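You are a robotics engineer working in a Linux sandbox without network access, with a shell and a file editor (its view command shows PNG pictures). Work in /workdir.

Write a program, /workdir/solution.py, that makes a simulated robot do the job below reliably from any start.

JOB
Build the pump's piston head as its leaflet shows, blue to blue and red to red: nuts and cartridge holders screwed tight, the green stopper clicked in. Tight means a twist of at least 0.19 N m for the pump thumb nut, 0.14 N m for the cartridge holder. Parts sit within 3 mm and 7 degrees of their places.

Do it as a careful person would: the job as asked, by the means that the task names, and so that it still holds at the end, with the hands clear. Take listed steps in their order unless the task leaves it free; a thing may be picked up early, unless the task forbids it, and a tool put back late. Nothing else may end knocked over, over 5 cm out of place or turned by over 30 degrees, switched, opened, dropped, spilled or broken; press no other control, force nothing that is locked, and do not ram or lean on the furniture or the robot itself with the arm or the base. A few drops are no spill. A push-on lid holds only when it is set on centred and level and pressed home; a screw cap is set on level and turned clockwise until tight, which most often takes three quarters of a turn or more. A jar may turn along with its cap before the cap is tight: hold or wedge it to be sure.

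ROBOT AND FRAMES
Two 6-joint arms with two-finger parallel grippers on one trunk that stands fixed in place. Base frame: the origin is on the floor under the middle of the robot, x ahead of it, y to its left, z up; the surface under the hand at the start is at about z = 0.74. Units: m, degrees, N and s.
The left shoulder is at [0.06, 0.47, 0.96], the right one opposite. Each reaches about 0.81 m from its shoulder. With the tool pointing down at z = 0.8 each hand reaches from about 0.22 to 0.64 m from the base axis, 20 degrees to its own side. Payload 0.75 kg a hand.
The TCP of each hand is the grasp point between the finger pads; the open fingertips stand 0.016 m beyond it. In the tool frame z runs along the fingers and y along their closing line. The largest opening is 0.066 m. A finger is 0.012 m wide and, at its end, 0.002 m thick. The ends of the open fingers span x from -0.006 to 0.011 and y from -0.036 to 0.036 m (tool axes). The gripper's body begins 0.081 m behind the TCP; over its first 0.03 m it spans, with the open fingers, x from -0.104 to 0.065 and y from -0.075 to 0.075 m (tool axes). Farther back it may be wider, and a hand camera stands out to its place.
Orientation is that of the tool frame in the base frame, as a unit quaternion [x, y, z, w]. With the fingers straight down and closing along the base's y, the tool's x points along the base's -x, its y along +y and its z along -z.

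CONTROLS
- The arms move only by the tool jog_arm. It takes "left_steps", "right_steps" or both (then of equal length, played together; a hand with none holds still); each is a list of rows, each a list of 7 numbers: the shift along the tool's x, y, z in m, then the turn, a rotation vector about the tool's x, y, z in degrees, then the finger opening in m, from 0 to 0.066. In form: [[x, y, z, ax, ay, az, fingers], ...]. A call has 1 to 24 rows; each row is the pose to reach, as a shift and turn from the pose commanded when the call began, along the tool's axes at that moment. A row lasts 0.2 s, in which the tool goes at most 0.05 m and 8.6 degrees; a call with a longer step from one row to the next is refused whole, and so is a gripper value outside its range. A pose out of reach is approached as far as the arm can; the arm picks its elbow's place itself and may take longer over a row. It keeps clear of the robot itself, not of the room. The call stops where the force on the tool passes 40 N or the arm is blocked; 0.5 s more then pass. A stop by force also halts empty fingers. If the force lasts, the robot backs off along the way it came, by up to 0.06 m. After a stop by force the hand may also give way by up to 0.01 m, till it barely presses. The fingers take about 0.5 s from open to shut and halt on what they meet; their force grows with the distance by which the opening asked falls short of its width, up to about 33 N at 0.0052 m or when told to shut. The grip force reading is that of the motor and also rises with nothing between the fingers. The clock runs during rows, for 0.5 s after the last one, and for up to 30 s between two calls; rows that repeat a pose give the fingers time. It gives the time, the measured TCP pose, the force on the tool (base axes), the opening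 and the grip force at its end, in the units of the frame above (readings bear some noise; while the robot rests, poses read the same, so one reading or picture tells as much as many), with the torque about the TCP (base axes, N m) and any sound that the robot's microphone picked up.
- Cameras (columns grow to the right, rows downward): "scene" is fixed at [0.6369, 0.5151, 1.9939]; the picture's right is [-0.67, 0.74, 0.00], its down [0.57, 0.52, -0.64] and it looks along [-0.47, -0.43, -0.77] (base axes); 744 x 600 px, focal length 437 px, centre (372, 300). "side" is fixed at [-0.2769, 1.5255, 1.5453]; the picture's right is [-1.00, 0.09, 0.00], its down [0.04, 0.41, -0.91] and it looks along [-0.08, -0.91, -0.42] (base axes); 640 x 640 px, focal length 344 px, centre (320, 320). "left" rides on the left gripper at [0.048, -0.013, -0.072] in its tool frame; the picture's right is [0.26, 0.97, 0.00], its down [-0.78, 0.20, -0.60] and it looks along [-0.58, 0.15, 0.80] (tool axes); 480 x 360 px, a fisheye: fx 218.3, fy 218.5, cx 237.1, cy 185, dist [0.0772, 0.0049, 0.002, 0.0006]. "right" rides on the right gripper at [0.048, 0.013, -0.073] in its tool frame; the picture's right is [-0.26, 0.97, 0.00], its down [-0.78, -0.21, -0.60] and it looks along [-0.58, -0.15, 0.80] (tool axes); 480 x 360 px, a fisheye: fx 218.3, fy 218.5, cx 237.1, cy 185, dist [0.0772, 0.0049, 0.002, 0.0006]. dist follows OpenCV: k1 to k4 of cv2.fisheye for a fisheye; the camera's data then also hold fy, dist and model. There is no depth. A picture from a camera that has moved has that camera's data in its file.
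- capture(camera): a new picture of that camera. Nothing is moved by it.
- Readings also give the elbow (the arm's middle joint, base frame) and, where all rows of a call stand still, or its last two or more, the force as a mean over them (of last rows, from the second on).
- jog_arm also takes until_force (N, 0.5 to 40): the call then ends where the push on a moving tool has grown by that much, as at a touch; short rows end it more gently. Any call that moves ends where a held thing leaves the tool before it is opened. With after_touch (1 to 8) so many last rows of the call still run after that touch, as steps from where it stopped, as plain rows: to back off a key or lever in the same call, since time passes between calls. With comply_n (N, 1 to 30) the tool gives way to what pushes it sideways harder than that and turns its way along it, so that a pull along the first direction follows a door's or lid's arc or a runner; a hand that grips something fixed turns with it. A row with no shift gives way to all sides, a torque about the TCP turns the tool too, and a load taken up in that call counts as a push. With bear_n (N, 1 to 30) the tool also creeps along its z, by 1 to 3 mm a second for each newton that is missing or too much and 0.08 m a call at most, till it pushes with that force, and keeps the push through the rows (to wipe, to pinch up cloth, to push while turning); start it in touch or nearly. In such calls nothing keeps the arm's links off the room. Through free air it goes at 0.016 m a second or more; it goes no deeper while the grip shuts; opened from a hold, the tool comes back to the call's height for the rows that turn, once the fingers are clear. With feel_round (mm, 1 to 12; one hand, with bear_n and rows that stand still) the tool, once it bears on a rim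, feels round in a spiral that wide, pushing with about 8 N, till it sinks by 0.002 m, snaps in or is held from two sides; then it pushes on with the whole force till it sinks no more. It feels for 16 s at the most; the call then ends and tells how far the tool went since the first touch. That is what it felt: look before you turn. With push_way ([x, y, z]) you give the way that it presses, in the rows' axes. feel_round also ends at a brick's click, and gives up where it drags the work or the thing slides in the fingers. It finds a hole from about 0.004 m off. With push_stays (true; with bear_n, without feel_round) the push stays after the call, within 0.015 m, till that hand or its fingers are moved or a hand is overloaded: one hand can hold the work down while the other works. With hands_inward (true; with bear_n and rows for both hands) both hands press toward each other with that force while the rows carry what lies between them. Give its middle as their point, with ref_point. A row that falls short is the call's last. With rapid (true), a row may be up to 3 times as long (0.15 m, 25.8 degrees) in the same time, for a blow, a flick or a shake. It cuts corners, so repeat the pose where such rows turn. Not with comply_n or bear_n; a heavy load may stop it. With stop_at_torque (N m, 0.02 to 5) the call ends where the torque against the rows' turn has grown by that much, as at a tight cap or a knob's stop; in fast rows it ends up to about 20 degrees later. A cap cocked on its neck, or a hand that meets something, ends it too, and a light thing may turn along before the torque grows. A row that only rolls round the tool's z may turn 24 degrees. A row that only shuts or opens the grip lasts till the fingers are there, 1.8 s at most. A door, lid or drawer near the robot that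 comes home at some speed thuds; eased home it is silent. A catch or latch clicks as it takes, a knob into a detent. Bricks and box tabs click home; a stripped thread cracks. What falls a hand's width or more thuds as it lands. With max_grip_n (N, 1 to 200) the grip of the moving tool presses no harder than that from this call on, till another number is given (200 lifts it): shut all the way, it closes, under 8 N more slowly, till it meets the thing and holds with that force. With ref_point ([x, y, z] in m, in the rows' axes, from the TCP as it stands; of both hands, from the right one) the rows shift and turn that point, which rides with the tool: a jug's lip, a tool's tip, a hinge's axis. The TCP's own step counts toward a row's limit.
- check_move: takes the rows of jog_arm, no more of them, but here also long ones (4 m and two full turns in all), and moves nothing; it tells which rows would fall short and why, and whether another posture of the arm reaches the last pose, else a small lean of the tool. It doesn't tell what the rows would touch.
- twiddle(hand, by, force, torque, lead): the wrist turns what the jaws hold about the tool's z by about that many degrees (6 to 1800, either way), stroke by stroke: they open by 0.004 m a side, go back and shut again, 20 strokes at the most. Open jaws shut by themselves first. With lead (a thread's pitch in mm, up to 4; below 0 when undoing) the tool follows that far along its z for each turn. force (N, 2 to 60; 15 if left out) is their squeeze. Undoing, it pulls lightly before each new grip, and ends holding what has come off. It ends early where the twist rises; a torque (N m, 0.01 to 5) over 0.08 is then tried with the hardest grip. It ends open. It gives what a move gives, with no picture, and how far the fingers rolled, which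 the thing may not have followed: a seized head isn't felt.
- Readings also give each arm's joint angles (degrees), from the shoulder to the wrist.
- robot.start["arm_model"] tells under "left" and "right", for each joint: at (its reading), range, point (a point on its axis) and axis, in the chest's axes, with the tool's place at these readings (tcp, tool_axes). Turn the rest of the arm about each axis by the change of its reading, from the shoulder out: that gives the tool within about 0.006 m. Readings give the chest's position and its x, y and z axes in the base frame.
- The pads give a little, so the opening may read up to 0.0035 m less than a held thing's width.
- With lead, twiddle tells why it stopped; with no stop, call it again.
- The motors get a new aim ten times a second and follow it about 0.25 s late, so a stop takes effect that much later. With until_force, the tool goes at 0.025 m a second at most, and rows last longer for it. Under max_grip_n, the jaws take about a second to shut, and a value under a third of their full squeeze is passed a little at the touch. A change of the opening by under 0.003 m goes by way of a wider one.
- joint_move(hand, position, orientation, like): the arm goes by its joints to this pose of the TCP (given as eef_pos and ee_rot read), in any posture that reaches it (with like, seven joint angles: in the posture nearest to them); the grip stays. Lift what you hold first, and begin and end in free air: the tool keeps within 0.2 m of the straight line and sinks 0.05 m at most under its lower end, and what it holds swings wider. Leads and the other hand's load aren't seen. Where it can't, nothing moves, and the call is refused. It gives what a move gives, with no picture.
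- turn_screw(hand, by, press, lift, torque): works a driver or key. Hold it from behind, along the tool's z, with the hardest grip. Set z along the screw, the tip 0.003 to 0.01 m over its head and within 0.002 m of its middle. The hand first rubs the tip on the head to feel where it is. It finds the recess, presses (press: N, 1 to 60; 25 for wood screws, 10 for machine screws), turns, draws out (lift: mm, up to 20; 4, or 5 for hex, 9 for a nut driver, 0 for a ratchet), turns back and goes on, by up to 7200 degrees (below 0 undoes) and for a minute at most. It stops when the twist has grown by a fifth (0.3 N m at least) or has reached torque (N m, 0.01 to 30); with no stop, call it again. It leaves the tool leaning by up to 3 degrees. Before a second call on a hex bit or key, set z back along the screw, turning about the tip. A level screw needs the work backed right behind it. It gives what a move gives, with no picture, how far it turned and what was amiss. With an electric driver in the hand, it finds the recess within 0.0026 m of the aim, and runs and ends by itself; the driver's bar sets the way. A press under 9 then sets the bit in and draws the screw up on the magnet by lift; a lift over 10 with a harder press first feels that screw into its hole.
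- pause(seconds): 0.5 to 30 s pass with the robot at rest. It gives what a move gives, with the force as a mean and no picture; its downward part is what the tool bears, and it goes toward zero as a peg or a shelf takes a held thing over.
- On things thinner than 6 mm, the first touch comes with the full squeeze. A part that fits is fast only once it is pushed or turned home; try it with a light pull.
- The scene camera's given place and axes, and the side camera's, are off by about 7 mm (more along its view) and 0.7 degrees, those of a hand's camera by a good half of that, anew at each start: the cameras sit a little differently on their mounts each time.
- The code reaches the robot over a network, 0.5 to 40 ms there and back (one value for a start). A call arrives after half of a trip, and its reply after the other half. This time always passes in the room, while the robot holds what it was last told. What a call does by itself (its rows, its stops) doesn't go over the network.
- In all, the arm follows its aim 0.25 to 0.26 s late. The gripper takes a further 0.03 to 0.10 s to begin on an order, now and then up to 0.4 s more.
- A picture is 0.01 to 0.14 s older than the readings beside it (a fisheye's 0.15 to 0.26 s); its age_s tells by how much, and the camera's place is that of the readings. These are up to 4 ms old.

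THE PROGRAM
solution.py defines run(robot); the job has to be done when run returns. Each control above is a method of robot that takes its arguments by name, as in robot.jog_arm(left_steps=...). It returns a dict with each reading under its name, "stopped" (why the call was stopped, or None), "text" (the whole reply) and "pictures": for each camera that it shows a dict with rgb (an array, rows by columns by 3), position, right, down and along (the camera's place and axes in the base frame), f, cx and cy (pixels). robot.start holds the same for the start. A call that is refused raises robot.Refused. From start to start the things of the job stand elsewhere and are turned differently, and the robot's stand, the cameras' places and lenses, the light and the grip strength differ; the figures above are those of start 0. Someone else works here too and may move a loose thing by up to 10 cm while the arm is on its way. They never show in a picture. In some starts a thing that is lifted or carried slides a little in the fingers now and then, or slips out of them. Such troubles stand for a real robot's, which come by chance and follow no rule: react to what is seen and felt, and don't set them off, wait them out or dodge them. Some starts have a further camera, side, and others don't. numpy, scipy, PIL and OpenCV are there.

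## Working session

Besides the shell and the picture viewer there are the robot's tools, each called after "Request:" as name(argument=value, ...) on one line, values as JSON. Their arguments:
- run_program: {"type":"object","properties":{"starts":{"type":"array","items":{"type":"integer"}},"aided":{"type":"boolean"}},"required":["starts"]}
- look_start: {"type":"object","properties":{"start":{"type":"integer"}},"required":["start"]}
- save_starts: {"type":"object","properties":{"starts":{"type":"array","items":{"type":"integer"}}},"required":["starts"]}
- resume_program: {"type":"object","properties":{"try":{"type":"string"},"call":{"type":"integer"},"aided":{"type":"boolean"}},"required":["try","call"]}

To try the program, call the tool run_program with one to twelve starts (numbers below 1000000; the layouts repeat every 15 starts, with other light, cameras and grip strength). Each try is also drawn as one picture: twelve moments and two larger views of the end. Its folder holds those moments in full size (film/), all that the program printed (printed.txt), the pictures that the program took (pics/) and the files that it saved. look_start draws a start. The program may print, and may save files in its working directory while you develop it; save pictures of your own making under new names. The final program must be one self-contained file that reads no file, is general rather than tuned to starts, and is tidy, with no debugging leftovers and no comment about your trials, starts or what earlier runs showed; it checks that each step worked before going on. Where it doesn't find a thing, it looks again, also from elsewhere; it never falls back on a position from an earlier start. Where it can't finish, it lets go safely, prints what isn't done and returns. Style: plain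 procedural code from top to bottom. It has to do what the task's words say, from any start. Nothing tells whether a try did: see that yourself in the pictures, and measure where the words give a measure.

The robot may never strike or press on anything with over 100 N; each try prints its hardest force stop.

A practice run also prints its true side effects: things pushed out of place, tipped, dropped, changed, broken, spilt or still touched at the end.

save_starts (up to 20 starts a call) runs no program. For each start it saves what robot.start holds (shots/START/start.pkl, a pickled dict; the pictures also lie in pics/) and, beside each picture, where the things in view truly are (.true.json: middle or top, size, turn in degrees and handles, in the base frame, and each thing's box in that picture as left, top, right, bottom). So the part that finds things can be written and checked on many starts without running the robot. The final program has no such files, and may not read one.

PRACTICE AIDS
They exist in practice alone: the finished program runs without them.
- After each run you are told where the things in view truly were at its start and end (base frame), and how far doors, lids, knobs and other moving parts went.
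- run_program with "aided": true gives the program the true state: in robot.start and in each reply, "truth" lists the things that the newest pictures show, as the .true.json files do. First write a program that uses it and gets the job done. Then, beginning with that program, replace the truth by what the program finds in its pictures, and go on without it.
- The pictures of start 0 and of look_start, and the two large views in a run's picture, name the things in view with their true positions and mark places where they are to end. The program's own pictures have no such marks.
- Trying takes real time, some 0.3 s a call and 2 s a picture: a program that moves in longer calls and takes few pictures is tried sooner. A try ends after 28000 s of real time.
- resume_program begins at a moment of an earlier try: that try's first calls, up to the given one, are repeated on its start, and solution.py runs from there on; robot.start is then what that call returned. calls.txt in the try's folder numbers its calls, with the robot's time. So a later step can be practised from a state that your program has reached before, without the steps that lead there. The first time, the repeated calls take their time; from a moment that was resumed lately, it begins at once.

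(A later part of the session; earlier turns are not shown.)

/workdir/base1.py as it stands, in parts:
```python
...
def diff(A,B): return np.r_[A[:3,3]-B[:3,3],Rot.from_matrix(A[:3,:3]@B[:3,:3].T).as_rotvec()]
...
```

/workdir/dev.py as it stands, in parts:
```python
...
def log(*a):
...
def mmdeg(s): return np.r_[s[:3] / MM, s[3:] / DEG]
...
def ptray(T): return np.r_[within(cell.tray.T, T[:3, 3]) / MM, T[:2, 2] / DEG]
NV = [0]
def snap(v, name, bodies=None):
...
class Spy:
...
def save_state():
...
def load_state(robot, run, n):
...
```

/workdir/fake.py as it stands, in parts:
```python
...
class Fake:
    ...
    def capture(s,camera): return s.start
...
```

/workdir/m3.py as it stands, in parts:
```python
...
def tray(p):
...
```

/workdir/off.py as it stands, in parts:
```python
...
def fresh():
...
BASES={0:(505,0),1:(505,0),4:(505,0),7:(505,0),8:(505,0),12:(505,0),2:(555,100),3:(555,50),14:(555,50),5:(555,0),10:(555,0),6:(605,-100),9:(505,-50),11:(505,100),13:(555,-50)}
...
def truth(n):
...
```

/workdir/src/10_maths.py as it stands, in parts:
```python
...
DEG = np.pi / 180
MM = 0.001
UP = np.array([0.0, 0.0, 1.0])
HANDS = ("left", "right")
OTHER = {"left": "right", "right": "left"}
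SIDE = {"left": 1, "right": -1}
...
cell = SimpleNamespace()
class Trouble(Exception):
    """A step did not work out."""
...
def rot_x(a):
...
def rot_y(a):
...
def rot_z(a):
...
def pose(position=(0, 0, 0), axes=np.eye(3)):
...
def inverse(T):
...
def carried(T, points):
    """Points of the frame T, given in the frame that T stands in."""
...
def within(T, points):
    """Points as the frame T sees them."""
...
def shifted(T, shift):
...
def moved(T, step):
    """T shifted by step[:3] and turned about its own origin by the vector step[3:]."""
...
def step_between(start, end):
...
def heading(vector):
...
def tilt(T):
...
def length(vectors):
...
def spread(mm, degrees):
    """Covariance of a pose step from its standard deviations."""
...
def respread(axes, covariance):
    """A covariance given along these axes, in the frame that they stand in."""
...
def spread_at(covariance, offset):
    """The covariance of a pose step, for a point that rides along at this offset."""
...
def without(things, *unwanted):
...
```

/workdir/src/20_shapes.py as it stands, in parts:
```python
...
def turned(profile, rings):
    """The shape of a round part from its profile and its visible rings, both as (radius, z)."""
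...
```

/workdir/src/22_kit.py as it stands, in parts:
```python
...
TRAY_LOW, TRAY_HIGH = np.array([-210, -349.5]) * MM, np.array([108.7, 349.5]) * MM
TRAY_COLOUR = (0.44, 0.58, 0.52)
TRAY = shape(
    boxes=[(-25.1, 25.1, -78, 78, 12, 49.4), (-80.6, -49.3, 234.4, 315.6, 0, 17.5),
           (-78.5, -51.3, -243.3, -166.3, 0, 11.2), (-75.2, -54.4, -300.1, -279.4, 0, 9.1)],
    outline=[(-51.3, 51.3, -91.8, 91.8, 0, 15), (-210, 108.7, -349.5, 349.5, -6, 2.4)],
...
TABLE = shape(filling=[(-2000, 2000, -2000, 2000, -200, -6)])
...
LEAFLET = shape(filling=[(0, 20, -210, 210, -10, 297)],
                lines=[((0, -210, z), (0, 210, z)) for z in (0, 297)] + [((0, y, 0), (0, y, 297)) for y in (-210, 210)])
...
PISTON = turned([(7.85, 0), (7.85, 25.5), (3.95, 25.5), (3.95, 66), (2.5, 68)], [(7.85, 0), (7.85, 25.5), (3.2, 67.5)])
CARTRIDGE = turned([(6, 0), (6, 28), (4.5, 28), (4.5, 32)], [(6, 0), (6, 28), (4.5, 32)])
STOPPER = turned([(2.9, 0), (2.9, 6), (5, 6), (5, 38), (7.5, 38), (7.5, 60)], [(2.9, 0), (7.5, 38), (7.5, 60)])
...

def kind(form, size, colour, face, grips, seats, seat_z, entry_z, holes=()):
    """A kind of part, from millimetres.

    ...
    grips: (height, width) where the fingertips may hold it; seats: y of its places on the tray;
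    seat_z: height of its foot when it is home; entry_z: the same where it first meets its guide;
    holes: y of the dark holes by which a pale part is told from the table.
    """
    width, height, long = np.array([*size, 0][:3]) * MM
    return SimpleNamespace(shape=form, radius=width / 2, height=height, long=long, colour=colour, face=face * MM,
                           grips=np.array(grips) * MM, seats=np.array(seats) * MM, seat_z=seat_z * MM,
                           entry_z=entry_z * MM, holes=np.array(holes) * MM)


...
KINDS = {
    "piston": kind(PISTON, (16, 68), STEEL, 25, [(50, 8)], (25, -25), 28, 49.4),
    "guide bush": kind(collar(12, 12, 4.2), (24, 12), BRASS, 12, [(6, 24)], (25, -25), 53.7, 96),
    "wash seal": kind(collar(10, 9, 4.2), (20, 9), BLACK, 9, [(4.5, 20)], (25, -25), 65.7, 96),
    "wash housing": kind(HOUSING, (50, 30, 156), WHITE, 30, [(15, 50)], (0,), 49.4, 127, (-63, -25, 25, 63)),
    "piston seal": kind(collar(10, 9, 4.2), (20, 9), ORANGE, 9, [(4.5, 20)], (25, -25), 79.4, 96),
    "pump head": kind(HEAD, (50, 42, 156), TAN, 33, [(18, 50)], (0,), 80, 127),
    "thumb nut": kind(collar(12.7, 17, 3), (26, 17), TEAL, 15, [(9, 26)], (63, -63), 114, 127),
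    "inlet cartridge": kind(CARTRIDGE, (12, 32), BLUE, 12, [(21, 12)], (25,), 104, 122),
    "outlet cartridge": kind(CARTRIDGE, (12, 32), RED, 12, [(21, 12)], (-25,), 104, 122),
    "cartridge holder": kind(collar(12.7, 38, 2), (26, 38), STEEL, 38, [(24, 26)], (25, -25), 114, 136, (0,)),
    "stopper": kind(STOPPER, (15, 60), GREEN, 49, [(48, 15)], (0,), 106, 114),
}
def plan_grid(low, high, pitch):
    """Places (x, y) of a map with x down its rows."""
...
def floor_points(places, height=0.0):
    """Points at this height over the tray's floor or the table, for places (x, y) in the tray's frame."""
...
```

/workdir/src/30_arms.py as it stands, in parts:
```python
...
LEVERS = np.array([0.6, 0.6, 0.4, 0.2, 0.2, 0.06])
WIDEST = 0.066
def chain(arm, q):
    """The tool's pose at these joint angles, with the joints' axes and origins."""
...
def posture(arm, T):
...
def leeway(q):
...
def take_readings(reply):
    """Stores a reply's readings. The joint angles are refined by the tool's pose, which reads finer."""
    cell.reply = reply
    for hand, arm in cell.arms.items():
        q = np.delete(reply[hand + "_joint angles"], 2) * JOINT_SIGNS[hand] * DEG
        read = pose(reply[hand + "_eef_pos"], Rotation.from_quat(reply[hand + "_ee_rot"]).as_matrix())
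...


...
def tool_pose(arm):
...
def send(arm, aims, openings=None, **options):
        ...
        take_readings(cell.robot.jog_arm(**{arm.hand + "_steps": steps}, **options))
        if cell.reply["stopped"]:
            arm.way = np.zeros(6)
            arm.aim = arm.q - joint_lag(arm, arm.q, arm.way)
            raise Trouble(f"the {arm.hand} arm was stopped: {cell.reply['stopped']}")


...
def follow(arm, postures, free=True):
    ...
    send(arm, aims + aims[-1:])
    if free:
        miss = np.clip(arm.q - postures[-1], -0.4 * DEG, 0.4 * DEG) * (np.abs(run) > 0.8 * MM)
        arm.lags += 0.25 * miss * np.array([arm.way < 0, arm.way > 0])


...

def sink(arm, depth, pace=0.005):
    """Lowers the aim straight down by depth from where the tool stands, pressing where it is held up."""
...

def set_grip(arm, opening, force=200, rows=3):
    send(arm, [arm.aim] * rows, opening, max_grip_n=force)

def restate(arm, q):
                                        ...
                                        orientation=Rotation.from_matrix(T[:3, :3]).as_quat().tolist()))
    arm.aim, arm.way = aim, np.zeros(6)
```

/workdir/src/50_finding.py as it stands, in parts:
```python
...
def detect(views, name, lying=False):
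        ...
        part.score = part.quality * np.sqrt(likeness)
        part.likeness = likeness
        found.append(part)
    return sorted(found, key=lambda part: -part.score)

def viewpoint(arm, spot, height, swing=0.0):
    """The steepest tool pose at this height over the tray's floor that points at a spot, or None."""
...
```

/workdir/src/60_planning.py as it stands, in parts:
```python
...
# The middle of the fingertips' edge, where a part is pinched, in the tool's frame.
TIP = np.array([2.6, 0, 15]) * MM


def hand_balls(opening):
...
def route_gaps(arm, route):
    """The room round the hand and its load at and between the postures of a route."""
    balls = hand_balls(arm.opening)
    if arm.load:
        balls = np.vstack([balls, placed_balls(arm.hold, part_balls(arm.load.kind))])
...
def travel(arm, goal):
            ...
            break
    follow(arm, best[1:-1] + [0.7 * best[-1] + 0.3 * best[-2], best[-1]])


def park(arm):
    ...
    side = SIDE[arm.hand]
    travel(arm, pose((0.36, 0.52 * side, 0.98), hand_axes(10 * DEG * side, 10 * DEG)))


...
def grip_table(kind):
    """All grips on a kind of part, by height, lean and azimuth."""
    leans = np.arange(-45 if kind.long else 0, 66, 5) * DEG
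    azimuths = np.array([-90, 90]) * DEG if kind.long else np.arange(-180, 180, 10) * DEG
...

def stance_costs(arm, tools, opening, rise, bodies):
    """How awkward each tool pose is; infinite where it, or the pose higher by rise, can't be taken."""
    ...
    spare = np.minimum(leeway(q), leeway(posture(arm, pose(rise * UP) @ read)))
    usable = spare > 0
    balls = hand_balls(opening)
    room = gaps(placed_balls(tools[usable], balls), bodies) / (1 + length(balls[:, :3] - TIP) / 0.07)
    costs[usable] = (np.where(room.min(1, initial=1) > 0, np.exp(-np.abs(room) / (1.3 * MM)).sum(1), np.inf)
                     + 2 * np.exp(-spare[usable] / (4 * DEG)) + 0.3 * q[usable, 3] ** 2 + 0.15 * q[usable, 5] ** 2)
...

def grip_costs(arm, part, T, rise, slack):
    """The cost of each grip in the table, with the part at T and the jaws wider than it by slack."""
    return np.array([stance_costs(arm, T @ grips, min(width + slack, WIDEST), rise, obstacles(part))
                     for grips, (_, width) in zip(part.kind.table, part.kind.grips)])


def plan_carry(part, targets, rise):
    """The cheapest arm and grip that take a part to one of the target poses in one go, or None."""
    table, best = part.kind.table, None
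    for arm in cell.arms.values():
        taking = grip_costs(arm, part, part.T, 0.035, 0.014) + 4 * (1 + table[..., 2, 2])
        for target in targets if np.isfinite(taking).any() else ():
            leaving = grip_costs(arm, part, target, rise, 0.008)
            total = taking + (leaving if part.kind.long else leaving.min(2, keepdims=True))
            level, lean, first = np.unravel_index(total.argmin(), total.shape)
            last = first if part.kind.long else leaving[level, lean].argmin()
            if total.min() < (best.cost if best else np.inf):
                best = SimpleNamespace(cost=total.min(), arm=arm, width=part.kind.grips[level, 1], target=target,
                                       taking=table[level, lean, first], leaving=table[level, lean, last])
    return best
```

```bash
cd /workdir && python3 - <<'E'
p='src/22_kit.py'; s=open(p).read()
s=s.replace("CARTRIDGE = turned([(6, 0), (6, 28), (4.5, 28), (4.5, 32)], [(6, 0), (6, 28), (4.5, 32)])","CARTRIDGE = turned([(5.9, 0), (5.9, 28), (3.4, 28), (3.4, 32)], [(5.9, 0), (5.9, 28), (3.4, 32)])")
s=s.replace("def kind(form, size, colour, face, grips, seats, seat_z, entry_z, holes=()):","def kind(form, size, colour, face, grips, seats, levels, holes=(), lead=0):")
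s=s.replace('''    seat_z: height of its foot when it is home; entry_z: the same where it first meets its guide;
    holes: y of the dark holes by which a pale part is told from the table.''','''    levels: the height of its foot where it meets its guide, where it may be let go and when it is home;
    holes: y of the dark holes by which a pale part is told from the table; lead: the pitch of its thread.''')
s=s.replace('''    return SimpleNamespace(shape=form, radius=width / 2, height=height, long=long, colour=colour, face=face * MM,
                           grips=np.array(grips) * MM, seats=np.array(seats) * MM, seat_z=seat_z * MM,
                           entry_z=entry_z * MM, holes=np.array(holes) * MM)''','''    entry_z, release_z, seat_z = np.array(levels) * MM
    return SimpleNamespace(shape=form, radius=width / 2, height=height, long=long, colour=colour, face=face * MM,
                           grips=np.array(grips) * MM, seats=np.array(seats) * MM, holes=np.array(holes) * MM,
                           seat_z=seat_z, entry=entry_z - seat_z, release=release_z - seat_z, lead=lead * MM)''')
for a,b in [("28, 49.4)","(49.4, 28, 28))"),("53.7, 96)","(96, 78, 53.7))"),("65.7, 96)","(96, 80, 65.7))"),("49.4, 127, (-63, -25, 25, 63))","(127, 49.4, 49.4),\n                         holes=(-63, -25, 25, 63))"),("79.4, 96)","(96, 85, 79.4))"),("80, 127)","(127, 80, 80))"),("114, 127)","(127, 119.7, 114), lead=1)"),("104, 122)","(122, 104, 104))"),("114, 136, (0,))","(136, 118.3, 114),\n                             holes=(0,), lead=1.5)"),("106, 114)","(114, 106, 106))")]:
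    assert a in s,a; s=s.replace(a,b)
open(p,'w').write(s)

p='src/30_arms.py'; s=open(p).read()
s=s.replace('''    cell.reply = reply
''','''    cell.reply = reply
    cell.sounds += [line for line in reply["text"].splitlines() if line.startswith("heard")]
''')
s=s.replace('''        if cell.reply["stopped"]:
            arm.way = np.zeros(6)
            arm.aim = arm.q - joint_lag(arm, arm.q, arm.way)
            raise Trouble(f"the {arm.hand} arm was stopped: {cell.reply['stopped']}")
''','''        if cell.reply["stopped"] or length((arm.q - arm.aim) * LEVERS) > 0.045:
            guess_aim(arm)
            raise Trouble(f"the {arm.hand} arm was stopped: {cell.reply['stopped'] or 'it fell short'}")


def guess_aim(arm):
    """After a stop the robot's aim is taken from where the arm rests, until it is restated."""
    arm.way, arm.aim_known = np.zeros(6), False
    arm.aim = arm.q - joint_lag(arm, arm.q, arm.way)
''')
s=s.replace("arm.aim, arm.way = aim, np.zeros(6)","arm.aim, arm.way, arm.aim_known = aim, np.zeros(6), True")
s=s.replace("    if free:\n","    if free and arm.aim_known:\n")
s=s.replace('''def sink(arm''','''def settle(arm, frame, goal, tolerance):
    """Steers a frame down to goal."""
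    for _ in range(5):
        miss = (tool_pose(arm) @ frame - goal)[:3, 3]
        if length(miss[:2]) < tolerance and miss[2] < 1.5 * MM:
            break
        steer(arm, frame, goal)


def sink(arm''')
s=s.replace('''def set_grip(arm, opening, force=200, rows=3):
    send(arm, [arm.aim] * rows, opening, max_grip_n=force)''','''def set_grip(arm, opening):
    send(arm, [arm.aim] * 3, opening)''')
open(p,'w').write(s)

p='src/60_planning.py'; s=open(p).read()
s=s.replace('''    follow(arm, best[1:-1] + [0.7 * best[-1] + 0.3 * best[-2], best[-1]])
''','''    if least > 0.02 or leeway(end) < -4 * DEG:
        raise Trouble(f"the {arm.hand} arm has no free way")
    follow(arm, best[1:-1] + [0.7 * best[-1] + 0.3 * best[-2], best[-1]])
    arm.parked = False
    if not arm.aim_known:
        restate(arm, end)
''')
s=s.replace('''    travel(arm, pose((0.36, 0.52 * side, 0.98), hand_axes(10 * DEG * side, 10 * DEG)))
''','''    if not arm.parked:
        travel(arm, pose((0.36, 0.52 * side, 0.98), hand_axes(10 * DEG * side, 10 * DEG)))
        arm.parked = True
''')
s=s.replace("    balls = hand_balls(arm.opening)\n    if arm.load:","    balls = hand_balls(max(arm.opening, arm.asked))\n    if arm.load:")
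s=s.replace("leans = np.arange(-45 if kind.long else 0, 66, 5) * DEG","leans = (np.arange(-45, 66, 5) if kind.long else np.arange(-60, 91, 5)) * DEG")
a=s.index('def grip_costs')
s=s[:a]+'''def grip_costs(arm, part, T, rise, slack):
    """The cost of each grip in the table, with the part at T and the jaws wider than it by slack."""
    table = part.kind.table
    leaning = 2 * (1 + table[..., 2, 2]) + 3 * np.maximum(table[..., 2, 0], 0)
    return leaning + np.array([stance_costs(arm, T @ grips, min(width + slack, WIDEST), rise, obstacles(part))
                               for grips, (_, width) in zip(table, part.kind.grips)])


def resting_places(part):
    """Poses on the tray's floor where a part can be put down with room around it."""
    kind = part.kind
    turns = [rot_z(yaw * DEG) for yaw in range(0, 360, 30)]
    attitudes = [pose(axes=turn) for turn in (turns if kind.long else turns[:1])]
    if tilt(part.T) > 60 * DEG:
        attitudes += [pose(kind.radius * UP, turn @ rot_x(np.pi / 2)) @ pose(-kind.height / 2 * UP) for turn in turns]
    places = []
    for attitude, y in itertools.product(attitudes, (-0.26, -0.13, 0, 0.13)):
        spots = floor_points(plan_grid((-0.18, y), (0.06, y + 0.13), 0.012)).reshape(-1, 3)
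        poses = np.array([shifted(attitude, spot) for spot in spots])
        balls = placed_balls(poses, part_balls(kind))
        local = within(cell.tray.T, balls[..., :3])[..., :2]
        rim = np.minimum(local - TRAY_LOW, TRAY_HIGH - local).min(-1) - balls[..., 3] - 5 * MM
        fixtures = SimpleNamespace(T=cell.tray.T, shape=FIXTURES)
        room = np.minimum(gaps(balls, [fixtures] + without(cell.parts, part), 0.06), 2 * rim).min(1)
        if room.max() > 6 * MM:
            places.append(poses[room.argmax()])
    return places


def carrying_costs(part, poses, rise, slack):
    """Costs by pose, arm and grip. A round part may be turned at will, so only its best azimuth counts."""
    costs = np.array([[grip_costs(arm, part, T, rise, slack) for arm in cell.arms.values()] for T in poses])
    return costs if part.kind.long else costs.min(-1, keepdims=True)


def plan_carry(part, seats):
    """The arm and grip for the next carry of a part: to one of the seats, or to a resting place on its way.

    A resting place lets the other arm take over, or the same arm with a better grip.
    """
    taking = np.array([grip_costs(arm, part, part.T, 0.035, 0.014) for arm in cell.arms.values()])
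    targets, leaving = list(seats), carrying_costs(part, seats, part.kind.entry - part.kind.release + 0.02, 0.008)
    rests = resting_places(part) if (taking + leaving).min() > taking.min() + leaving.min() + REGRIP_COST else []
    if rests:
        resting = carrying_costs(part, rests, 0.035, 0.014)
        onward = leaving
        for _ in range(3):
            remaining = (resting + onward.min(0)).min((1, 2, 3, 4), keepdims=True)
            onward = np.concatenate([leaving, resting + REGRIP_COST + remaining])
        targets, leaving = targets + rests, onward
    total = taking + leaving
    target, arm, *grip = np.unravel_index(total.argmin(), total.shape)
    return SimpleNamespace(cost=total.min(), part=part, arm=cell.arms[HANDS[arm]], grip=part.kind.table[tuple(grip)],
                           width=part.kind.grips[grip[0], 1], target=targets[target], direct=target < len(seats))


def best_heading(arm, target, rise):
    """The target pose, turned about the held part's axis as suits the arm best."""
    part = arm.load
    turns = [0] if part.kind.long else np.arange(0, 360, 5) * DEG
    targets = np.array([target @ pose(axes=rot_z(turn)) for turn in turns])
    costs = stance_costs(arm, targets @ inverse(arm.hold), arm.opening + 0.008, rise, obstacles(part), lenient=True)
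    if np.isinf(costs.min()):
        raise Trouble(f"the {part.name} sits awkwardly in the fingers")
    return targets[costs.argmin()]


def plan_strokes(part, seat):
    """The arm, lean and range of azimuths with which a part is best turned on its seat."""
    height, width = part.kind.grips[0]
    leans, azimuths = np.arange(0, 56, 5) * DEG, np.arange(-170, 171, 10) * DEG
    tools = np.array([[shifted(grip_pose(azimuth, lean, height), seat[:3, 3]) for azimuth in azimuths] for lean in leans])
    plans = []
    for arm in cell.arms.values():
        for lean, costs in zip(leans, stance_costs(arm, tools, width + 0.013, 0.01, obstacles(part))):
            ends = np.flatnonzero(np.diff(np.r_[False, costs < 3, False])).reshape(-1, 2)
            plans += [SimpleNamespace(arm=arm, lean=lean, azimuths=azimuths[first:last][::-1],
                                      merit=min(azimuths[last - 1] - azimuths[first], np.pi) - lean)
                      for first, last in ends if last > first + 3]
    if not plans:
        raise Trouble(f"no hand can turn the {part.name}")
    return max(plans, key=lambda plan: plan.merit)
'''
s=s.replace('''def stance_costs(arm, tools, opening, rise, bodies):''','''def stance_costs(arm, tools, opening, rise, bodies, lenient=False):''')
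s=s.replace("    usable = spare > 0\n","    usable = spare > -4 * DEG * lenient\n")
s=s.replace("(np.where(room.min(1, initial=1) > 0, np.exp(-np.abs(room) / (1.3 * MM)).sum(1), np.inf)","(np.where(room.min(1, initial=1) > -1.5 * MM * lenient, crowding, np.inf)")
s=s.replace("    costs[usable] = (","    crowding = np.exp(-np.maximum(room, -2 * MM) / (1.3 * MM)).sum(1)\n    costs[usable] = (")
s=s.replace("TIP = np.array([2.6, 0, 15]) * MM\n","TIP = np.array([2.6, 0, 15]) * MM\nREGRIP_COST = 6\n")
open(p,'w').write(s)

p='src/22_kit.py'; s=open(p).read()
s=s.replace('''TRAY = shape(
    boxes=[(-25.1, 25.1, -78, 78, 12, 49.4), (-80.6, -49.3, 234.4, 315.6, 0, 17.5),
           (-78.5, -51.3, -243.3, -166.3, 0, 11.2), (-75.2, -54.4, -300.1, -279.4, 0, 9.1)],''','''STANDS = [(-80.6, -49.3, 234.4, 315.6, 0, 17.5), (-78.5, -51.3, -243.3, -166.3, 0, 11.2),
          (-75.2, -54.4, -300.1, -279.4, 0, 9.1)]
FIXTURES = shape(filling=STANDS + [(-52, 52, -92, 92, 0, 130)])
TRAY = shape(
    boxes=STANDS + [(-25.1, 25.1, -78, 78, 12, 49.4)],''')
open(p,'w').write(s)

p='src/50_finding.py'; s=open(p).read()
a=s.index('def viewpoint'); s=s[:a].rstrip()+'\n'
s=s.replace("        part.likeness = likeness\n","")
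s+='''

def take_stock(views, lying):
    """Lists the loose parts that the views show, large and plain ones first. Gives the names of those missing."""
    cell.parts, missing = [part for part in cell.parts if part.fitted], []
    for name in sorted(KINDS, key=lambda name: (not KINDS[name].long, KINDS[name].colour[1][0] == 0, -KINDS[name].height)):
        kind = KINDS[name]
        found = detect(views, name) + (detect(views, name, lying=True) if lying and not kind.long else [])
        wanted = len(kind.seats) - sum(part.name == name for part in cell.parts)
        for part in sorted(found, key=lambda part: -part.score):
            middle = np.r_[carried(part.T, kind.height / 2 * UP), 0]
            if wanted and part.score > (0.4 if kind.long else 0.3) and gaps(middle, cell.parts) > 4 * MM:
                cell.parts.append(part)
                wanted -= 1
        missing += [name] * wanted
    return missing
'''
open(p,'w').write(s)
E
cat > src/70_survey.py <<'E'

# ---------------------------------------------------------------- surveying

# The spots on its own side of the tray at which each hand looks.
SPOTS = np.array([(-0.1, 0.2), (-0.1, 0.05), (-0.22, 0.05), (-0.22, 0.22), (-0.22, 0.38), (-0.08, 0.38),
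                  (0.05, 0.38), (0.05, 0.22), (0.05, 0.06)])


def viewpoint(arm, spot, height):
    """A free tool pose, as steep as can be and at least this high over a spot, that points at it, or None."""
    for rise, lean in itertools.product((0, 0.03, 0.06), np.arange(-5, 61, 5) * DEG):
        axes = hand_axes(heading(spot - arm.shoulder), lean)
        T = pose(spot - axes[:, 2] * (height + rise) / np.cos(lean), axes)
        if leeway(motor_angles(arm, T)) > 4 * DEG and gaps(placed_balls(T, hand_balls(WIDEST)), obstacles()).min() > 0.025:
            return T
    return None


def tour(spots, height):
    """Has each hand in turn look at the spots on its side. Gives the views."""
    views = []
    for arm in cell.arms.values():
        park(cell.arms[OTHER[arm.hand]])
        arm.asked = WIDEST
        for spot in floor_points(spots * (1, SIDE[arm.hand])):
            goal = viewpoint(arm, spot, height + 0.04 * (not arm.fixes))
            if goal is not None:
                travel(arm, goal)
                views.append(look(arm))
    return views


def meet_tray():
    """Finds the cameras' mounts and, roughly, the tray. Until it is fitted, the leaflet counts as a wall behind it."""
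    pictures = {hand: [cell.robot.start["pictures"][hand]] for hand in HANDS}
    views = [hand_view(arm, pictures[hand][0]) for hand, arm in cell.arms.items()]
    for x, y in ((0.36, 0.26), (0.42, 0.18), (0.32, 0.4)):
        for hand, arm in cell.arms.items():
            restate(arm, posture(arm, pose((x, y * SIDE[hand], 1.02), hand_axes(-15 * DEG * SIDE[hand], 0))))
            pictures[hand].append(cell.robot.capture(camera=hand)["pictures"][hand])
            fit_mount(arm, pictures[hand])
            views.append(hand_view(arm, pictures[hand][-1]))
        T = find_tray(views)
        if T is not None:
            cell.tray.T = cell.table.T = T
            cell.leaflet = SimpleNamespace(T=T @ pose((0.12, 0, 0), rot_y(28 * DEG)),
                                           shape=shape(filling=[(0, 20, -400, 400, 0, 300)]))
            return
    raise Trouble("the kit's tray is not to be seen")


def recentre(views):
    """Moves the tray, with all that was located on it, to where the readings of both arms put it on average."""
    fixes = [(fix, chain(arm, fix.q)[0]) for arm in cell.arms.values() for fix in arm.fixes]
    if not all(arm.fixes for arm in cell.arms.values()):
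        raise Trouble("a hand's camera can't make out the tray")
    read = np.array([T[:3, 3] for _, T in fixes]) * (1, 1, 0)
    seen = read + np.array([fix.error[:3] for fix, _ in fixes]) * (1, 1, 0)
    a, b = seen - seen.mean(0), read - read.mean(0)
    correction = pose(read.mean(0), rot_z(np.arctan2(np.cross(a, b)[:, 2].sum(), (a * b).sum()))) @ pose(-seen.mean(0))
    cell.tray.T = cell.table.T = correction @ cell.tray.T
    for fix, T in fixes:
        fix.error = step_between(T, correction @ moved(T, fix.error))
    for view in views:
        view.C = correction @ view.C


def survey(first=False):
    """Finds the leaflet and all loose parts, looking again from elsewhere while any is missing."""
    views = []
    for shift, height in (((0, 0), 0.18), ((0.06, 0.08), 0.14)):
        views += tour(SPOTS + shift, height)
        if first:
            recentre(views)
            leaflet = find_leaflet(views)
            if leaflet.match > 0.5:
                cell.leaflet = leaflet
        if not take_stock(views, lying=False) or not take_stock(views, lying=True):
            return
E
cat > src/80_handling.py <<'E'

# ---------------------------------------------------------------- handling parts

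# Sideways offsets with which a part feels for its guide.
FEELING = [np.zeros(3)] * 2 + [radius * MM * rot_z(2.4 * i)[:, 0] for i, radius in enumerate(np.linspace(0.8, 2.2, 8))]


def see_part(arm, part, covariance, reaches=(8, 3, 3)):
    """Looks at a part that is not held and fits it anew. Raises Trouble if it isn't there."""
    view = look(arm)
    doubt = covariance + spread_at(view.spread, part.T[:3, 3] - view.C[:3, 3])
    seen = fit_part([view], part.name, part.T, doubt, [cell.tray] + without(cell.parts, part), reaches)
    if seen.quality < 0.22:
        raise Trouble(f"the {part.name} is not where it was expected")
    part.T = seen.T


def check_grip(arm):
    """Raises Trouble unless the fingers are shut on their part."""
    if not -5 * MM < arm.opening - arm.width < 2.5 * MM:
        raise Trouble(f"the {arm.hand} hand doesn't hold the {arm.load.name}")


def see_hold(arm):
    """Looks how the held part sits in the fingers. It counts as slid only if that fits the picture much better."""
    check_grip(arm)
    part, view = arm.load, look(arm)
    tool = view.C @ inverse(arm.mount)
    prior, fits = tool @ arm.hold, []
    for doubt, reaches, belief in ((arm.hold_spread, (4, 3, 3), 1), (spread((2.5, 0.7, 2.5), (1.5, 5, 1)), (10, 3, 3), 0.9),
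                                   (spread((5, 0.7, 5), (2, 12, 1)), (20, 8, 3, 3), 0.8)):
        doubt = spread_at(respread(tool[:3, :3], doubt), prior[:3, 3] - carried(tool, TIP))
        fit = fit_part([view], part.name, prior, doubt, [cell.tray] + without(cell.parts, part), reaches)
        fits.append((belief * np.sqrt(fit.quality * fit.match), fit))
    seen = max(fits, key=lambda each: each[0])[1]
    part.T, arm.hold, arm.hold_spread = seen.T, inverse(tool) @ seen.T, spread((0.5, 0.3, 0.5), (0.7, 1.2, 0.4))
    return step_between(prior, seen.T)


def reach_down(arm, goal):
    """Lowers the open fingers round a part."""
    glide(arm, shifted(goal, 6 * MM * UP), 0.012)
    settle(arm, pose(TIP), shifted(goal, 0.7 * MM * UP) @ pose(TIP), 0.8 * MM)


def take(plan):
    """Goes to a part, looks at it closely and grips it."""
    arm, part = plan.arm, plan.part
    park(cell.arms[OTHER[arm.hand]])
    arm.asked = min(plan.width + 0.024, WIDEST)
    travel(arm, shifted(part.T @ plan.grip, 0.035 * UP))
    level = tilt(part.T) < 3 * DEG
    see_part(arm, part, respread(part.T[:3, :3], spread((2.5, 2.5, 0.3 if level else 2),
                                                        (*[0.3 if level else 3] * 2, 2 if part.kind.long else 0.01))))
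    arm.asked = min(plan.width + 0.014, WIDEST)
    reach_down(arm, part.T @ plan.grip)
    set_grip(arm, 0)
    arm.load, arm.width, arm.hold = part, plan.width, inverse(tool_pose(arm)) @ part.T
    arm.hold[1, 3] -= carried(arm.hold @ plan.grip, TIP)[1]
    arm.hold_spread = spread((1.2, 0.7, 1), (1.5, 2, 1))
    check_grip(arm)


def lift(arm, height=0.035):
    follow(arm, joint_line(arm, arm.q, raised(arm, arm.q, height / 3))
           + joint_line(arm, raised(arm, arm.q, height / 3), raised(arm, arm.q, height)), free=False)


def held_height(arm, target):
    return (tool_pose(arm) @ arm.hold - target)[2, 3]


def line_up(arm, target, rise):
    """Brings the held part to just over a place that is higher than target by rise. Gives that place."""
    for _ in range(3):
        entry = shifted(best_heading(arm, target, rise + 0.02), rise * UP)
        travel(arm, shifted(entry, 0.02 * UP) @ inverse(arm.hold))
        if length(see_hold(arm)[3:]) < 4 * DEG:
            break
    glide(arm, shifted(entry, 8 * MM * UP) @ inverse(arm.hold), 0.006)
    see_hold(arm)
    settle(arm, arm.hold, shifted(entry, 3 * MM * UP), 0.5 * MM)
    return entry


def work_in(arm, entry, depth):
    """Lowers the held part along its guide with a light push, feeling round where it is held up.

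    Gives how far below entry it got.
    """
    offsets, free = list(FEELING), False
    reached = -held_height(arm, entry)
    while offsets and reached < depth - 1.5 * MM:
        if free and reached > 3.5 * MM:
            sink(arm, min(depth - reached + 3 * MM, 6 * MM + reached / 3))
        else:
            steer(arm, arm.hold, shifted(entry, offsets[0]), press=5 * MM)
        check_grip(arm)
        before, reached = reached, -held_height(arm, entry)
        free = reached > before + 1.2 * MM
        offsets = offsets[not free:]
    return reached


def let_go(arm):
    """Opens the fingers without any push left in the arm, and lifts them off."""
    relax(arm)
    set_grip(arm, arm.width + 0.009)
    if arm.load:
        arm.load.T, arm.load = tool_pose(arm) @ arm.hold, None
    lift(arm, 0.04)


def put_down(arm, place):
    """Sets the held part down on the tray."""
    part = arm.load
    place = line_up(arm, place, 0)
    for _ in range(3):
        steer(arm, arm.hold, place, press=2 * MM)
        if held_height(arm, place) < 0.8 * MM:
            break
    let_go(arm)
    part.T = place
    see_part(arm, part, spread((2.5, 2.5, 0.3), (0.3, 0.3, 3)))


def see_seated(arm, part, seat):
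    """Looks how high a part that was let go on its guide stands over its seat."""
    view, kind = look(arm), part.kind
    top = max((part.T - seat)[2, 3], 0)
    heights = np.unique(np.r_[np.arange(0, top + 4 * MM, 4 * MM), kind.release if kind.lead else 0])
    fits = [fit_part([view], part.name, shifted(seat, height * UP), spread((0.3, 0.3, 1.5), 0.4 if kind.long else 1),
                     [cell.tray] + without(cell.parts, part), (4, 3, 3)) for height in heights]
    seen = max(fits, key=lambda fit: fit.quality * fit.match)
    if seen.quality < 0.2:
        raise Trouble(f"the {part.name} is not on its guide")
    part.T, part.fitted = seen.T, True
    return (seen.T - seat)[2, 3]


def click_in(arm):
    """Presses the stopper harder and harder until it is heard to click."""
    for push in (5, 9, 14, 20):
        if any("snap" in sound or "click" in sound for sound in cell.sounds):
            return
        sink(arm, push * MM)
    raise Trouble("the stopper did not click")


def set_in(plan, seat):
    """Fits the held part. Where it finds no way in, it is lifted, looked at and lined up again."""
    arm, part, kind = plan.arm, plan.part, plan.part.kind
    depth = kind.entry - kind.release
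    cell.sounds = []
    for _ in range(3):
        entry = line_up(arm, plan.target, depth)
        reached = work_in(arm, entry, depth)
        if reached > max(depth - 6 * MM, 4 * MM):
            break
        lift(arm, max(reached, 0) + 0.02)
        see_hold(arm)
    else:
        raise Trouble(f"the {part.name} does not go in")
    if part.name == "stopper":
        click_in(arm)
    let_go(arm)
    return see_seated(arm, part, seat)


def stroke(plan, centre, height, width):
    """Opens the fingers, swings them back, shuts them and turns clockwise. Tells whether the twist stopped them."""
    arm = plan.arm
    azimuths = np.linspace(plan.azimuths[0], plan.azimuths[-1], 2 + len(plan.azimuths) // 2)
    arc = [shifted(grip_pose(azimuth, plan.lean, height), centre) for azimuth in azimuths]
    arm.way = np.zeros(6)
    rest = arm.q - joint_lag(arm, arm.q, arm.way)
    back = leading_aims(arm, arm.q, [motor_angles(arm, T) for T in arc[-2::-1]])
    send(arm, [rest] * 2 + back + back[-1:] * 2, [width + 0.012] * (len(back) + 3) + [width - 0.01], rapid=True)
    check_grip(arm)
    forth = leading_aims(arm, arm.q, [motor_angles(arm, shifted(T, -MM * UP)) for T in arc[1:]])
    try:
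        send(arm, forth + forth[-1:], rapid=True, stop_at_torque=TIGHT)
    except Trouble:
        if "torque" not in str(cell.reply["stopped"]):
            raise
        return True
    return False


TIGHT = 0.22


def screw_down(part, seat):
    """Turns a part that sits on its thread, stroke by stroke, until it is down on its seat and tight."""
    plan = plan_strokes(part, seat)
    arm, kind, (height, width) = plan.arm, part.kind, part.kind.grips[0]
    advance = kind.lead * (plan.azimuths[0] - plan.azimuths[-1]) / (2 * np.pi)
    park(cell.arms[OTHER[arm.hand]])
    middle = shifted(grip_pose(plan.azimuths.mean(), plan.lean, height), seat[:3, 3])
    tight = False
    for _ in range(5):
        arm.asked, arm.width = width + 0.016, width
        travel(arm, shifted(middle, 0.04 * UP))
        gap = see_seated(arm, part, seat)
        if tight and gap < 1.5 * MM:
            return
        reach_down(arm, shifted(middle, max(gap, 0) * UP))
        follow(arm, [motor_angles(arm, shifted(grip_pose(azimuth, plan.lean, height + max(gap, 0)), seat[:3, 3]))
                     for azimuth in plan.azimuths[len(plan.azimuths) // 2:]], free=False)
        arm.load, arm.hold = part, inverse(tool_pose(arm)) @ part.T
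        for count in range(int((max(gap, 0) + 1.2 * MM) / advance)):
            tight = stroke(plan, seat[:3, 3], height + MM + max(gap - count * advance, 0), width)
            if tight:
                break
        arm.load = None
        set_grip(arm, width + 0.012)
        if not arm.aim_known:
            guess_aim(arm)
        lift(arm, 0.03)
    raise Trouble(f"the {part.name} does not get tight")
E
cat > src/90_job.py <<'E'

# ---------------------------------------------------------------- the job

def wake(robot):
    """Sets up what is known before anything has been seen."""
    cell.robot, cell.parts, cell.sounds = robot, [], []
    cell.arms = {hand: SimpleNamespace(hand=hand, shoulder=np.array([0.06, 0.47 * SIDE[hand], 0.96]), fixes=[],
                                       lags=np.zeros((2, 6)), mount=drawn_mount(hand), asked=WIDEST, load=None,
                                       parked=False) for hand in HANDS}
    cell.tray, cell.table = SimpleNamespace(T=np.eye(4), shape=TRAY), SimpleNamespace(T=np.eye(4), shape=TABLE)
    for kind in KINDS.values():
        kind.table = grip_table(kind)
    take_readings(robot.start)


def free_hands():
    """Puts down whatever a hand still holds and takes both hands clear."""
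    for arm in cell.arms.values():
        part = arm.load
        if part and not part.fitted and -5 * MM < arm.opening - arm.width < 2.5 * MM:
            over_block = length(within(cell.tray.T, (tool_pose(arm) @ arm.hold)[:3, 3])[:2]) < 0.07
            lift(arm, 0.02 + over_block * part.kind.entry)
            for place in sorted(resting_places(part), key=lambda T: length(T[:3, 3] - arm.shoulder)):
                try:
                    best_heading(arm, place, 0.02)
                except Trouble:
                    continue
                put_down(arm, place)
                break
        elif not arm.parked:
            arm.load = None
            set_grip(arm, arm.opening + 0.01)
            lift(arm)
        park(arm)


def fetch_and_set(name, seat):
    """Takes a loose part of this kind a step nearer to its seat. Gives it once it sits on its guide."""
    kind = KINDS[name]
    seats = [seat, seat @ pose(axes=rot_z(np.pi))] if name == "wash housing" else [seat]
    plans = [plan_carry(part, [shifted(T, kind.release * UP) for T in seats])
             for part in cell.parts if part.name == name and not part.fitted]
    if not plans:
        raise Trouble(f"no loose {name} is to be seen")
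    plan = min(plans, key=lambda each: each.cost)
    if np.isinf(plan.cost):
        raise Trouble(f"no hand can get the {name} to its place")
    take(plan)
    lift(plan.arm)
    if not plan.direct:
        put_down(plan.arm, plan.target)
        return None
    set_in(plan, shifted(plan.target, -kind.release * UP))
    return plan.part


def fit(name, y):
    """Fits one part at this y on the block, starting afresh from a new survey after any trouble."""
    seat, part = cell.tray.T @ pose((0, y, KINDS[name].seat_z)), None
    trouble = None
    for _ in range(6):
        try:
            if trouble:
                free_hands()
                survey()
                trouble = None
            part = part or fetch_and_set(name, seat)
            if part and part.kind.lead:
                screw_down(part, seat)
            if part:
                return
        except (Trouble, cell.robot.Refused) as error:
            trouble = error
            print(f"Trying again, as {trouble}.")
    raise Trouble(trouble or f"the {name} does not get to its place")


def run(robot):
    steps = [(name, y) for name, kind in KINDS.items() for y in kind.seats]
    wake(robot)
    try:
        meet_tray()
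        survey(first=True)
        while steps:
            fit(*steps[0])
            steps.pop(0)
        print("The piston head is built.")
    except (Trouble, robot.Refused) as trouble:
        print(f"Gave up, as {trouble}. Not done: {', '.join(name for name, _ in steps)}.")
    free_hands()
E
cat > hooks.py <<'E'
# dev-only hooks
def wrap(name):
    def deco(f):
        old = globals()[name]; globals()[name] = lambda *a, **k: f(old, *a, **k)
    return deco
LAST = SimpleNamespace(view=None, fits=[])
def keep(tag, part):
    v = LAST.view; snap(v, tag + '_' + part.name.split()[-1])
    with open('views.pkl', 'ab') as f:
        pickle.dump(dict(tag=tag, nv=NV[0], n=v.n, hand=v.arm.hand, C=v.C, q=v.q, opening=v.arm.opening, mount=v.arm.mount, name=part.name, T=part.T, prior=LAST.prior, tray=cell.tray.T, spread=v.spread, C0=v.C0, spread0=v.spread0,
                         parts=[(p.name, p.T, p.fitted) for p in without(cell.parts, part)]), f)
    return 'v%d cam %.2f/%d' % (NV[0], v.match, v.support) + ' fits ' + ' '.join('%.2f/%.2f' % (f.match, f.quality) for f in LAST.fits)
@wrap('locate')
def _(old, v):
    v.C0, v.spread0 = v.C, v.spread; old(v)
    if not v.located: log('   unlocated', v.match, v.support)
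@wrap('look')
def _(old, arm):
    v = LAST.view = old(arm); v.n = cell.robot.n; LAST.fits = []; return v
@wrap('fit_part')
def _(old, views, name, prior, *a):
    f = old(views, name, prior, *a)
    if not LAST.fits: LAST.prior = prior
    LAST.fits.append(f); return f
@wrap('take_stock')
def _(old, views, lying):
    m = old(views, lying); log('STOCK missing', m, '; '.join('%s %.2f %s' % (p.name, p.score, ptray(p.T).round().astype(int)) for p in cell.parts if not p.fitted))
    pickle.dump(dict(tray=cell.tray.T, leaflet=cell.leaflet.T, views=[(v.n, v.arm.hand, v.C, v.q, v.arm.mount) for v in views], parts=[(p.name, p.T, p.fitted) for p in cell.parts]), open('stock_%d.pkl' % cell.robot.n, 'wb')); return m
@wrap('see_part')
def _(old, arm, part, *a):
    T = part.T
    try: return old(arm, part, *a)
    finally: log('  see', keep('see', part), 'moved', mmdeg(step_between(T, part.T)))
@wrap('see_hold')
def _(old, arm):
    s = old(arm); log('  hold', keep('hold', arm.load), 'moved', mmdeg(s), 'camjump', mmdeg(step_between(LAST.view.C0 @ inverse(arm.mount) @ arm.hold, arm.load.T))[:3], 'at', ptray(arm.load.T)); return s
@wrap('see_seated')
def _(old, arm, part, seat):
    try: return old(arm, part, seat)
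    finally: log('  SEATED', part.name, keep('seat', part), mmdeg(step_between(seat, part.T)))
def st(arm, tag, frame=None, goal=None):
    r = cell.reply; T = tool_pose(arm); tq = np.array(r[arm.hand + '_ft_torque'])
    F = T @ (frame if frame is not None else arm.hold if arm.load else pose(TIP))
    log('   ' + tag, ptray(F) if goal is None else mmdeg(step_between(goal, F)), 'F', np.array(r[arm.hand + '_contact_force']), 'w %.1f' % (arm.opening / MM))
@wrap('steer')
def _(old, arm, frame, goal, press=0.):
    old(arm, frame, goal, press); st(arm, 'press' if press else 'steer', frame, None if press else goal)
@wrap('sink')
def _(old, arm, depth, *a):
    old(arm, depth, *a); st(arm, 'sink %.0f' % (depth / MM))
@wrap('glide')
def _(old, arm, goal, *a):
    old(arm, goal, *a); st(arm, 'glide', pose(TIP), goal @ pose(TIP))
@wrap('take')
def _(old, plan):
    G = plan.part.T @ plan.grip
    log('TAKE', plan.part.name, plan.arm.hand, 'cost', plan.cost, 'direct', plan.direct, 'from', ptray(plan.part.T), 'lean %.0f' % (np.arctan2(-plan.grip[2, 0], -plan.grip[2, 2]) / DEG), 'q', (posture(plan.arm, G) / DEG).round(), 'to', ptray(plan.target)[:2].round())
    try: old(plan)
    finally: st(plan.arm, 'gripped %.0f N' % cell.reply[plan.arm.hand + '_grasp_force'], pose(TIP), plan.part.T @ plan.grip @ pose(TIP))
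@wrap('work_in')
def _(old, arm, entry, depth):
    n = cell.robot.n; r = old(arm, entry, depth); log('  WORKED', arm.load.name, 'calls', cell.robot.n - n, 'reached', r / MM, 'of', depth / MM, 'q', (arm.q / DEG).round()); return r
@wrap('plan_strokes')
def _(old, part, seat):
    p = old(part, seat); log('STROKES', p.arm.hand, p.lean / DEG, p.azimuths[[0, -1]] / DEG); return p
@wrap('stroke')
def _(old, plan, *a):
    r = old(plan, *a); arm = plan.arm; T = tool_pose(arm); tq = np.array(cell.reply[arm.hand + '_ft_torque'])
    log('   stroke', r, ptray(T @ pose(TIP))[:3], 'az %.0f' % (heading(-T[:3, 0]) / DEG), 'tq', tq, 'roll', tq @ T[:3, 2], 'lag', (arm.q - arm.aim) / DEG, 'w %.1f' % (arm.opening / MM)); return r
@wrap('fit')
def _(old, name, y):
    cell.step = (name, y); save_state(); log('FIT', name, y); return old(name, y)
@wrap('wake')
def _(old, robot): old(Spy(robot))
_print = print
def print(*a): log('PRINT', *a); _print(*a)
RESUME = None
@wrap('run')
def _(old, robot):
    global wake, meet_tray, survey, fit
    t0 = time.time()
    try:
        if RESUME:
            load_state(robot, *RESUME); s0, f0, step = survey, fit, cell.step; order = [(n, y) for n, k in KINDS.items() for y in k.seats]
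            wake = lambda r: None; meet_tray = lambda: None; survey = lambda first=False: None if first else s0()
            fit = lambda n, y: f0(n, y) if order.index(step) <= order.index((n, y)) < order.index(step) + STEPS else None
        old(robot)
    except Exception: log(traceback.format_exc()); _print('CRASH', traceback.format_exc()[-300:])
    log('END real', time.time() - t0, 'cpu', time.process_time())
STEPS = 99
E
python3 build.py dev.py hooks.py
cat > t5.py <<'E'
from off import *
for k in KINDS.values(): k.table=grip_table(k)
for n in map(int,sys.argv[1:]):
    fresh(); T=cell.tray.T=pose((*np.array(BASES[n])/1000,.746)); cell.table=SimpleNamespace(T=T,shape=TABLE); cell.parts=truth(n); t0=time.time()
    cell.leaflet=SimpleNamespace(T=T@pose((.14,.03,0),rot_y(28*DEG)),shape=LEAFLET); out=[]
    for name,k in KINDS.items():
        for y in k.seats:
            seat=T@pose((0,y,k.seat_z)); seats=[seat, seat @ pose(axes=rot_z(np.pi))] if name == "wash housing" else [seat]; s=name.split()[-1][:4]+':'
            for i in range(4):
                pl=[plan_carry(p,[shifted(x,k.release*UP) for x in seats]) for p in cell.parts if p.name==name and not p.fitted]
                if not pl: break
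                p=min(pl,key=lambda x:x.cost); s+='%s%.0f/%.0f '%(p.arm.hand[0].upper(),np.arctan2(-p.grip[2,0],-p.grip[2,2])/DEG,p.cost)
                p.part.T=p.target
                if p.direct: p.part.T=seat; p.part.fitted=True; break
            if k.lead and pl: z=plan_strokes(p.part,seat); s+='[%s%.0f %.0f..%.0f]'%(z.arm.hand[0].upper(),z.lean/DEG,*z.azimuths[[0,-1]]/DEG)
            out.append(s)
    print(n,'%.0fs'%(time.time()-t0),''.join(out))
E
export OMP_NUM_THREADS=1; python3 t5.py 0 1 2 3 4 5 6 7 > /tmp/a.txt 2>&1 & python3 t5.py 8 9 10 11 12 13 14 > /tmp/b.txt 2>&1; wait; cat /tmp/a.txt /tmp/b.txt
```

```text
1685 lines
0 8s pist:L20/1 pist:L30/1 bush:L20/2 bush:R20/2 seal:L20/3 seal:L25/4 hous:L35/2 seal:L20/3 seal:L25/4 head:R35/2 nut:L15/1 [L20 20..-110]nut:R15/1 [R20 110..-20]cart:R30/3 cart:R20/2 hold:L25/0 [L45 20..-110]hold:R20/1 [R30 100..-10]stop:R30/1 
1 7s pist:L20/1 pist:L30/1 bush:L20/2 bush:R25/3 seal:L20/3 seal:L25/4 hous:L35/2 seal:L20/3 seal:L25/4 head:R35/2 nut:L15/0 [L20 20..-110]nut:L35/3 [R20 110..-20]cart:R30/2 cart:R20/1 hold:L25/1 [L45 20..-110]hold:R20/1 [R30 100..-10]stop:L30/1 
2 7s pist:L15/1 pist:L20/1 bush:L10/2 bush:L20/2 seal:L15/2 seal:L20/4 hous:L30/2 seal:L15/2 seal:L20/3 head:R15/9 L30/2 nut:L10/0 [L15 50..-110]nut:L30/2 [L40 10..-90]cart:R60/7 cart:R60/7 hold:L15/0 [L40 40..-110]hold:L35/1 [L30 10..-90]stop:
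3 8s pist:L25/1 pist:L30/1 bush:L20/2 bush:L35/2 seal:L20/3 seal:L25/4 hous:L5/9 L40/3 seal:L20/3 seal:L25/4 head:R20/9 L40/2 nut:L20/0 [L25 30..-100]nut:L35/2 [R45 90..0]cart:R50/4 cart:L30/2 hold:L35/1 [L40 20..-100]hold:R40/2 [L30 -10..-70]stop:R50/4 
4 7s pist:L20/1 pist:L30/1 bush:L20/1 bush:L30/3 seal:L20/3 seal:L25/4 hous:L35/2 seal:L20/3 seal:L25/4 head:R35/2 nut:L15/1 [L20 20..-110]nut:L40/3 [R20 110..-20]cart:L20/1 cart:R20/1 hold:L20/1 [L45 20..-110]hold:R20/1 [R30 100..-10]stop:
5 6s pist:L35/2 pist:L40/2 bush:R40/3 bush:R35/3 seal:R35/4 seal:L35/5 hous:L50/4 seal:L30/5 seal:L35/5 head:R55/4 nut:L25/1 [L40 20..-100]nut:R25/1 [R40 100..-20]cart:L30/2 cart:R30/2 hold:L30/1 [L45 10..-90]hold:R30/1 [R45 90..-10]stop:
6 13s pist:L5/7 R40/1 pist:L5/8 R40/2 bush:R30/2 bush:L0/10 R35/3 seal:R35/4 seal:L10/13 R30/4 hous:L-45/inf seal:R30/3 seal:R25/3 head:R5/12 R50/4 nut:R40/2 [R50 80..0]nut:R20/1 [R30 90..-30]cart:R30/3 cart:R25/2 hold:R40/1 [R45 80..-10]hold:R25/1 [R40 90..-20]stop:R35/2 
7 8s pist:L20/1 pist:L30/1 bush:L20/2 bush:L30/3 seal:L20/3 seal:L25/4 hous:L35/2 seal:L20/3 seal:R20/3 head:R30/3 nut:L15/2 [L20 20..-110]nut:R10/9 [R20 110..-20]cart:L25/2 cart:R20/2 hold:L25/0 [L45 20..-110]hold:R20/1 [R30 100..-10]stop:
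8 7s pist:L20/1 pist:L30/1 bush:L20/1 bush:R20/2 seal:L20/3 seal:R15/4 hous:L35/2 seal:L20/3 seal:L25/6 head:R35/2 nut:L15/0 [L20 20..-110]nut:R15/1 [R20 110..-20]cart:R30/2 cart:R20/2 hold:L30/1 [L45 20..-110]hold:R20/1 [R30 100..-10]stop:
9 7s pist:L35/2 pist:L40/2 bush:R20/1 bush:R10/1 seal:L30/4 seal:L40/5 hous:L45/4 seal:R20/2 seal:R35/5 head:R25/1 nut:R30/2 [L35 10..-100]nut:R5/0 [R0 170..-120]cart:R20/2 cart:R15/1 hold:R20/1 [R45 110..-20]hold:R15/0 [R20 110..-30]stop:
10 6s pist:L35/2 pist:L40/2 bush:L30/3 bush:L40/3 seal:L30/5 seal:L35/5 hous:L50/4 seal:L30/4 seal:L35/5 head:R55/4 nut:L25/1 [L40 20..-100]nut:L45/3 [R40 100..-20]cart:R40/3 cart:R35/3 hold:L35/1 [L45 10..-90]hold:R30/1 [R45 90..-10]stop:
11 9s pist:L5/0 pist:L10/0 bush:L5/1 bush:L10/1 seal:L5/2 seal:L10/2 hous:L10/1 seal:L5/2 seal:L10/2 head:R30/9 L10/1 nut:L0/0 [L0 130..-170]nut:R30/2 [L35 20..-110]cart:L10/1 cart:L25/2 hold:L5/0 [L0 120..-170]hold:R40/2 [L20 30..-110]stop:
12 7s pist:L20/1 pist:L30/1 bush:L20/2 bush:L30/3 seal:L20/3 seal:R20/3 hous:L35/2 seal:L20/3 seal:L25/4 head:R35/2 nut:L15/1 [L20 20..-110]nut:R35/2 [R20 110..-20]cart:L25/2 cart:R20/2 hold:L25/0 [L45 20..-110]hold:R20/1 [R30 100..-10]stop:
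13 7s pist:L45/3 pist:L50/3 bush:R30/2 bush:R35/3 seal:L45/7 seal:L45/7 hous:L15/10 R40/3 seal:R30/4 seal:L45/7 head:R40/2 nut:R35/2 [L45 0..-90]nut:R15/1 [R25 100..-30]cart:R30/3 cart:R20/2 hold:R30/2 [R45 90..-10]hold:R25/1 [R40 100..-20]stop:R30/1 
14 7s pist:L25/1 pist:L30/1 bush:L20/2 bush:L30/3 seal:L20/3 seal:L25/6 hous:L40/3 seal:L20/3 seal:L30/3 head:R15/9 L40/2 nut:L15/1 [L25 30..-100]nut:R30/3 [R45 90..0]cart:L25/2 cart:R40/4 hold:L25/0 [L40 20..-100]hold:R40/2 [L30 -10..-70]stop:
```

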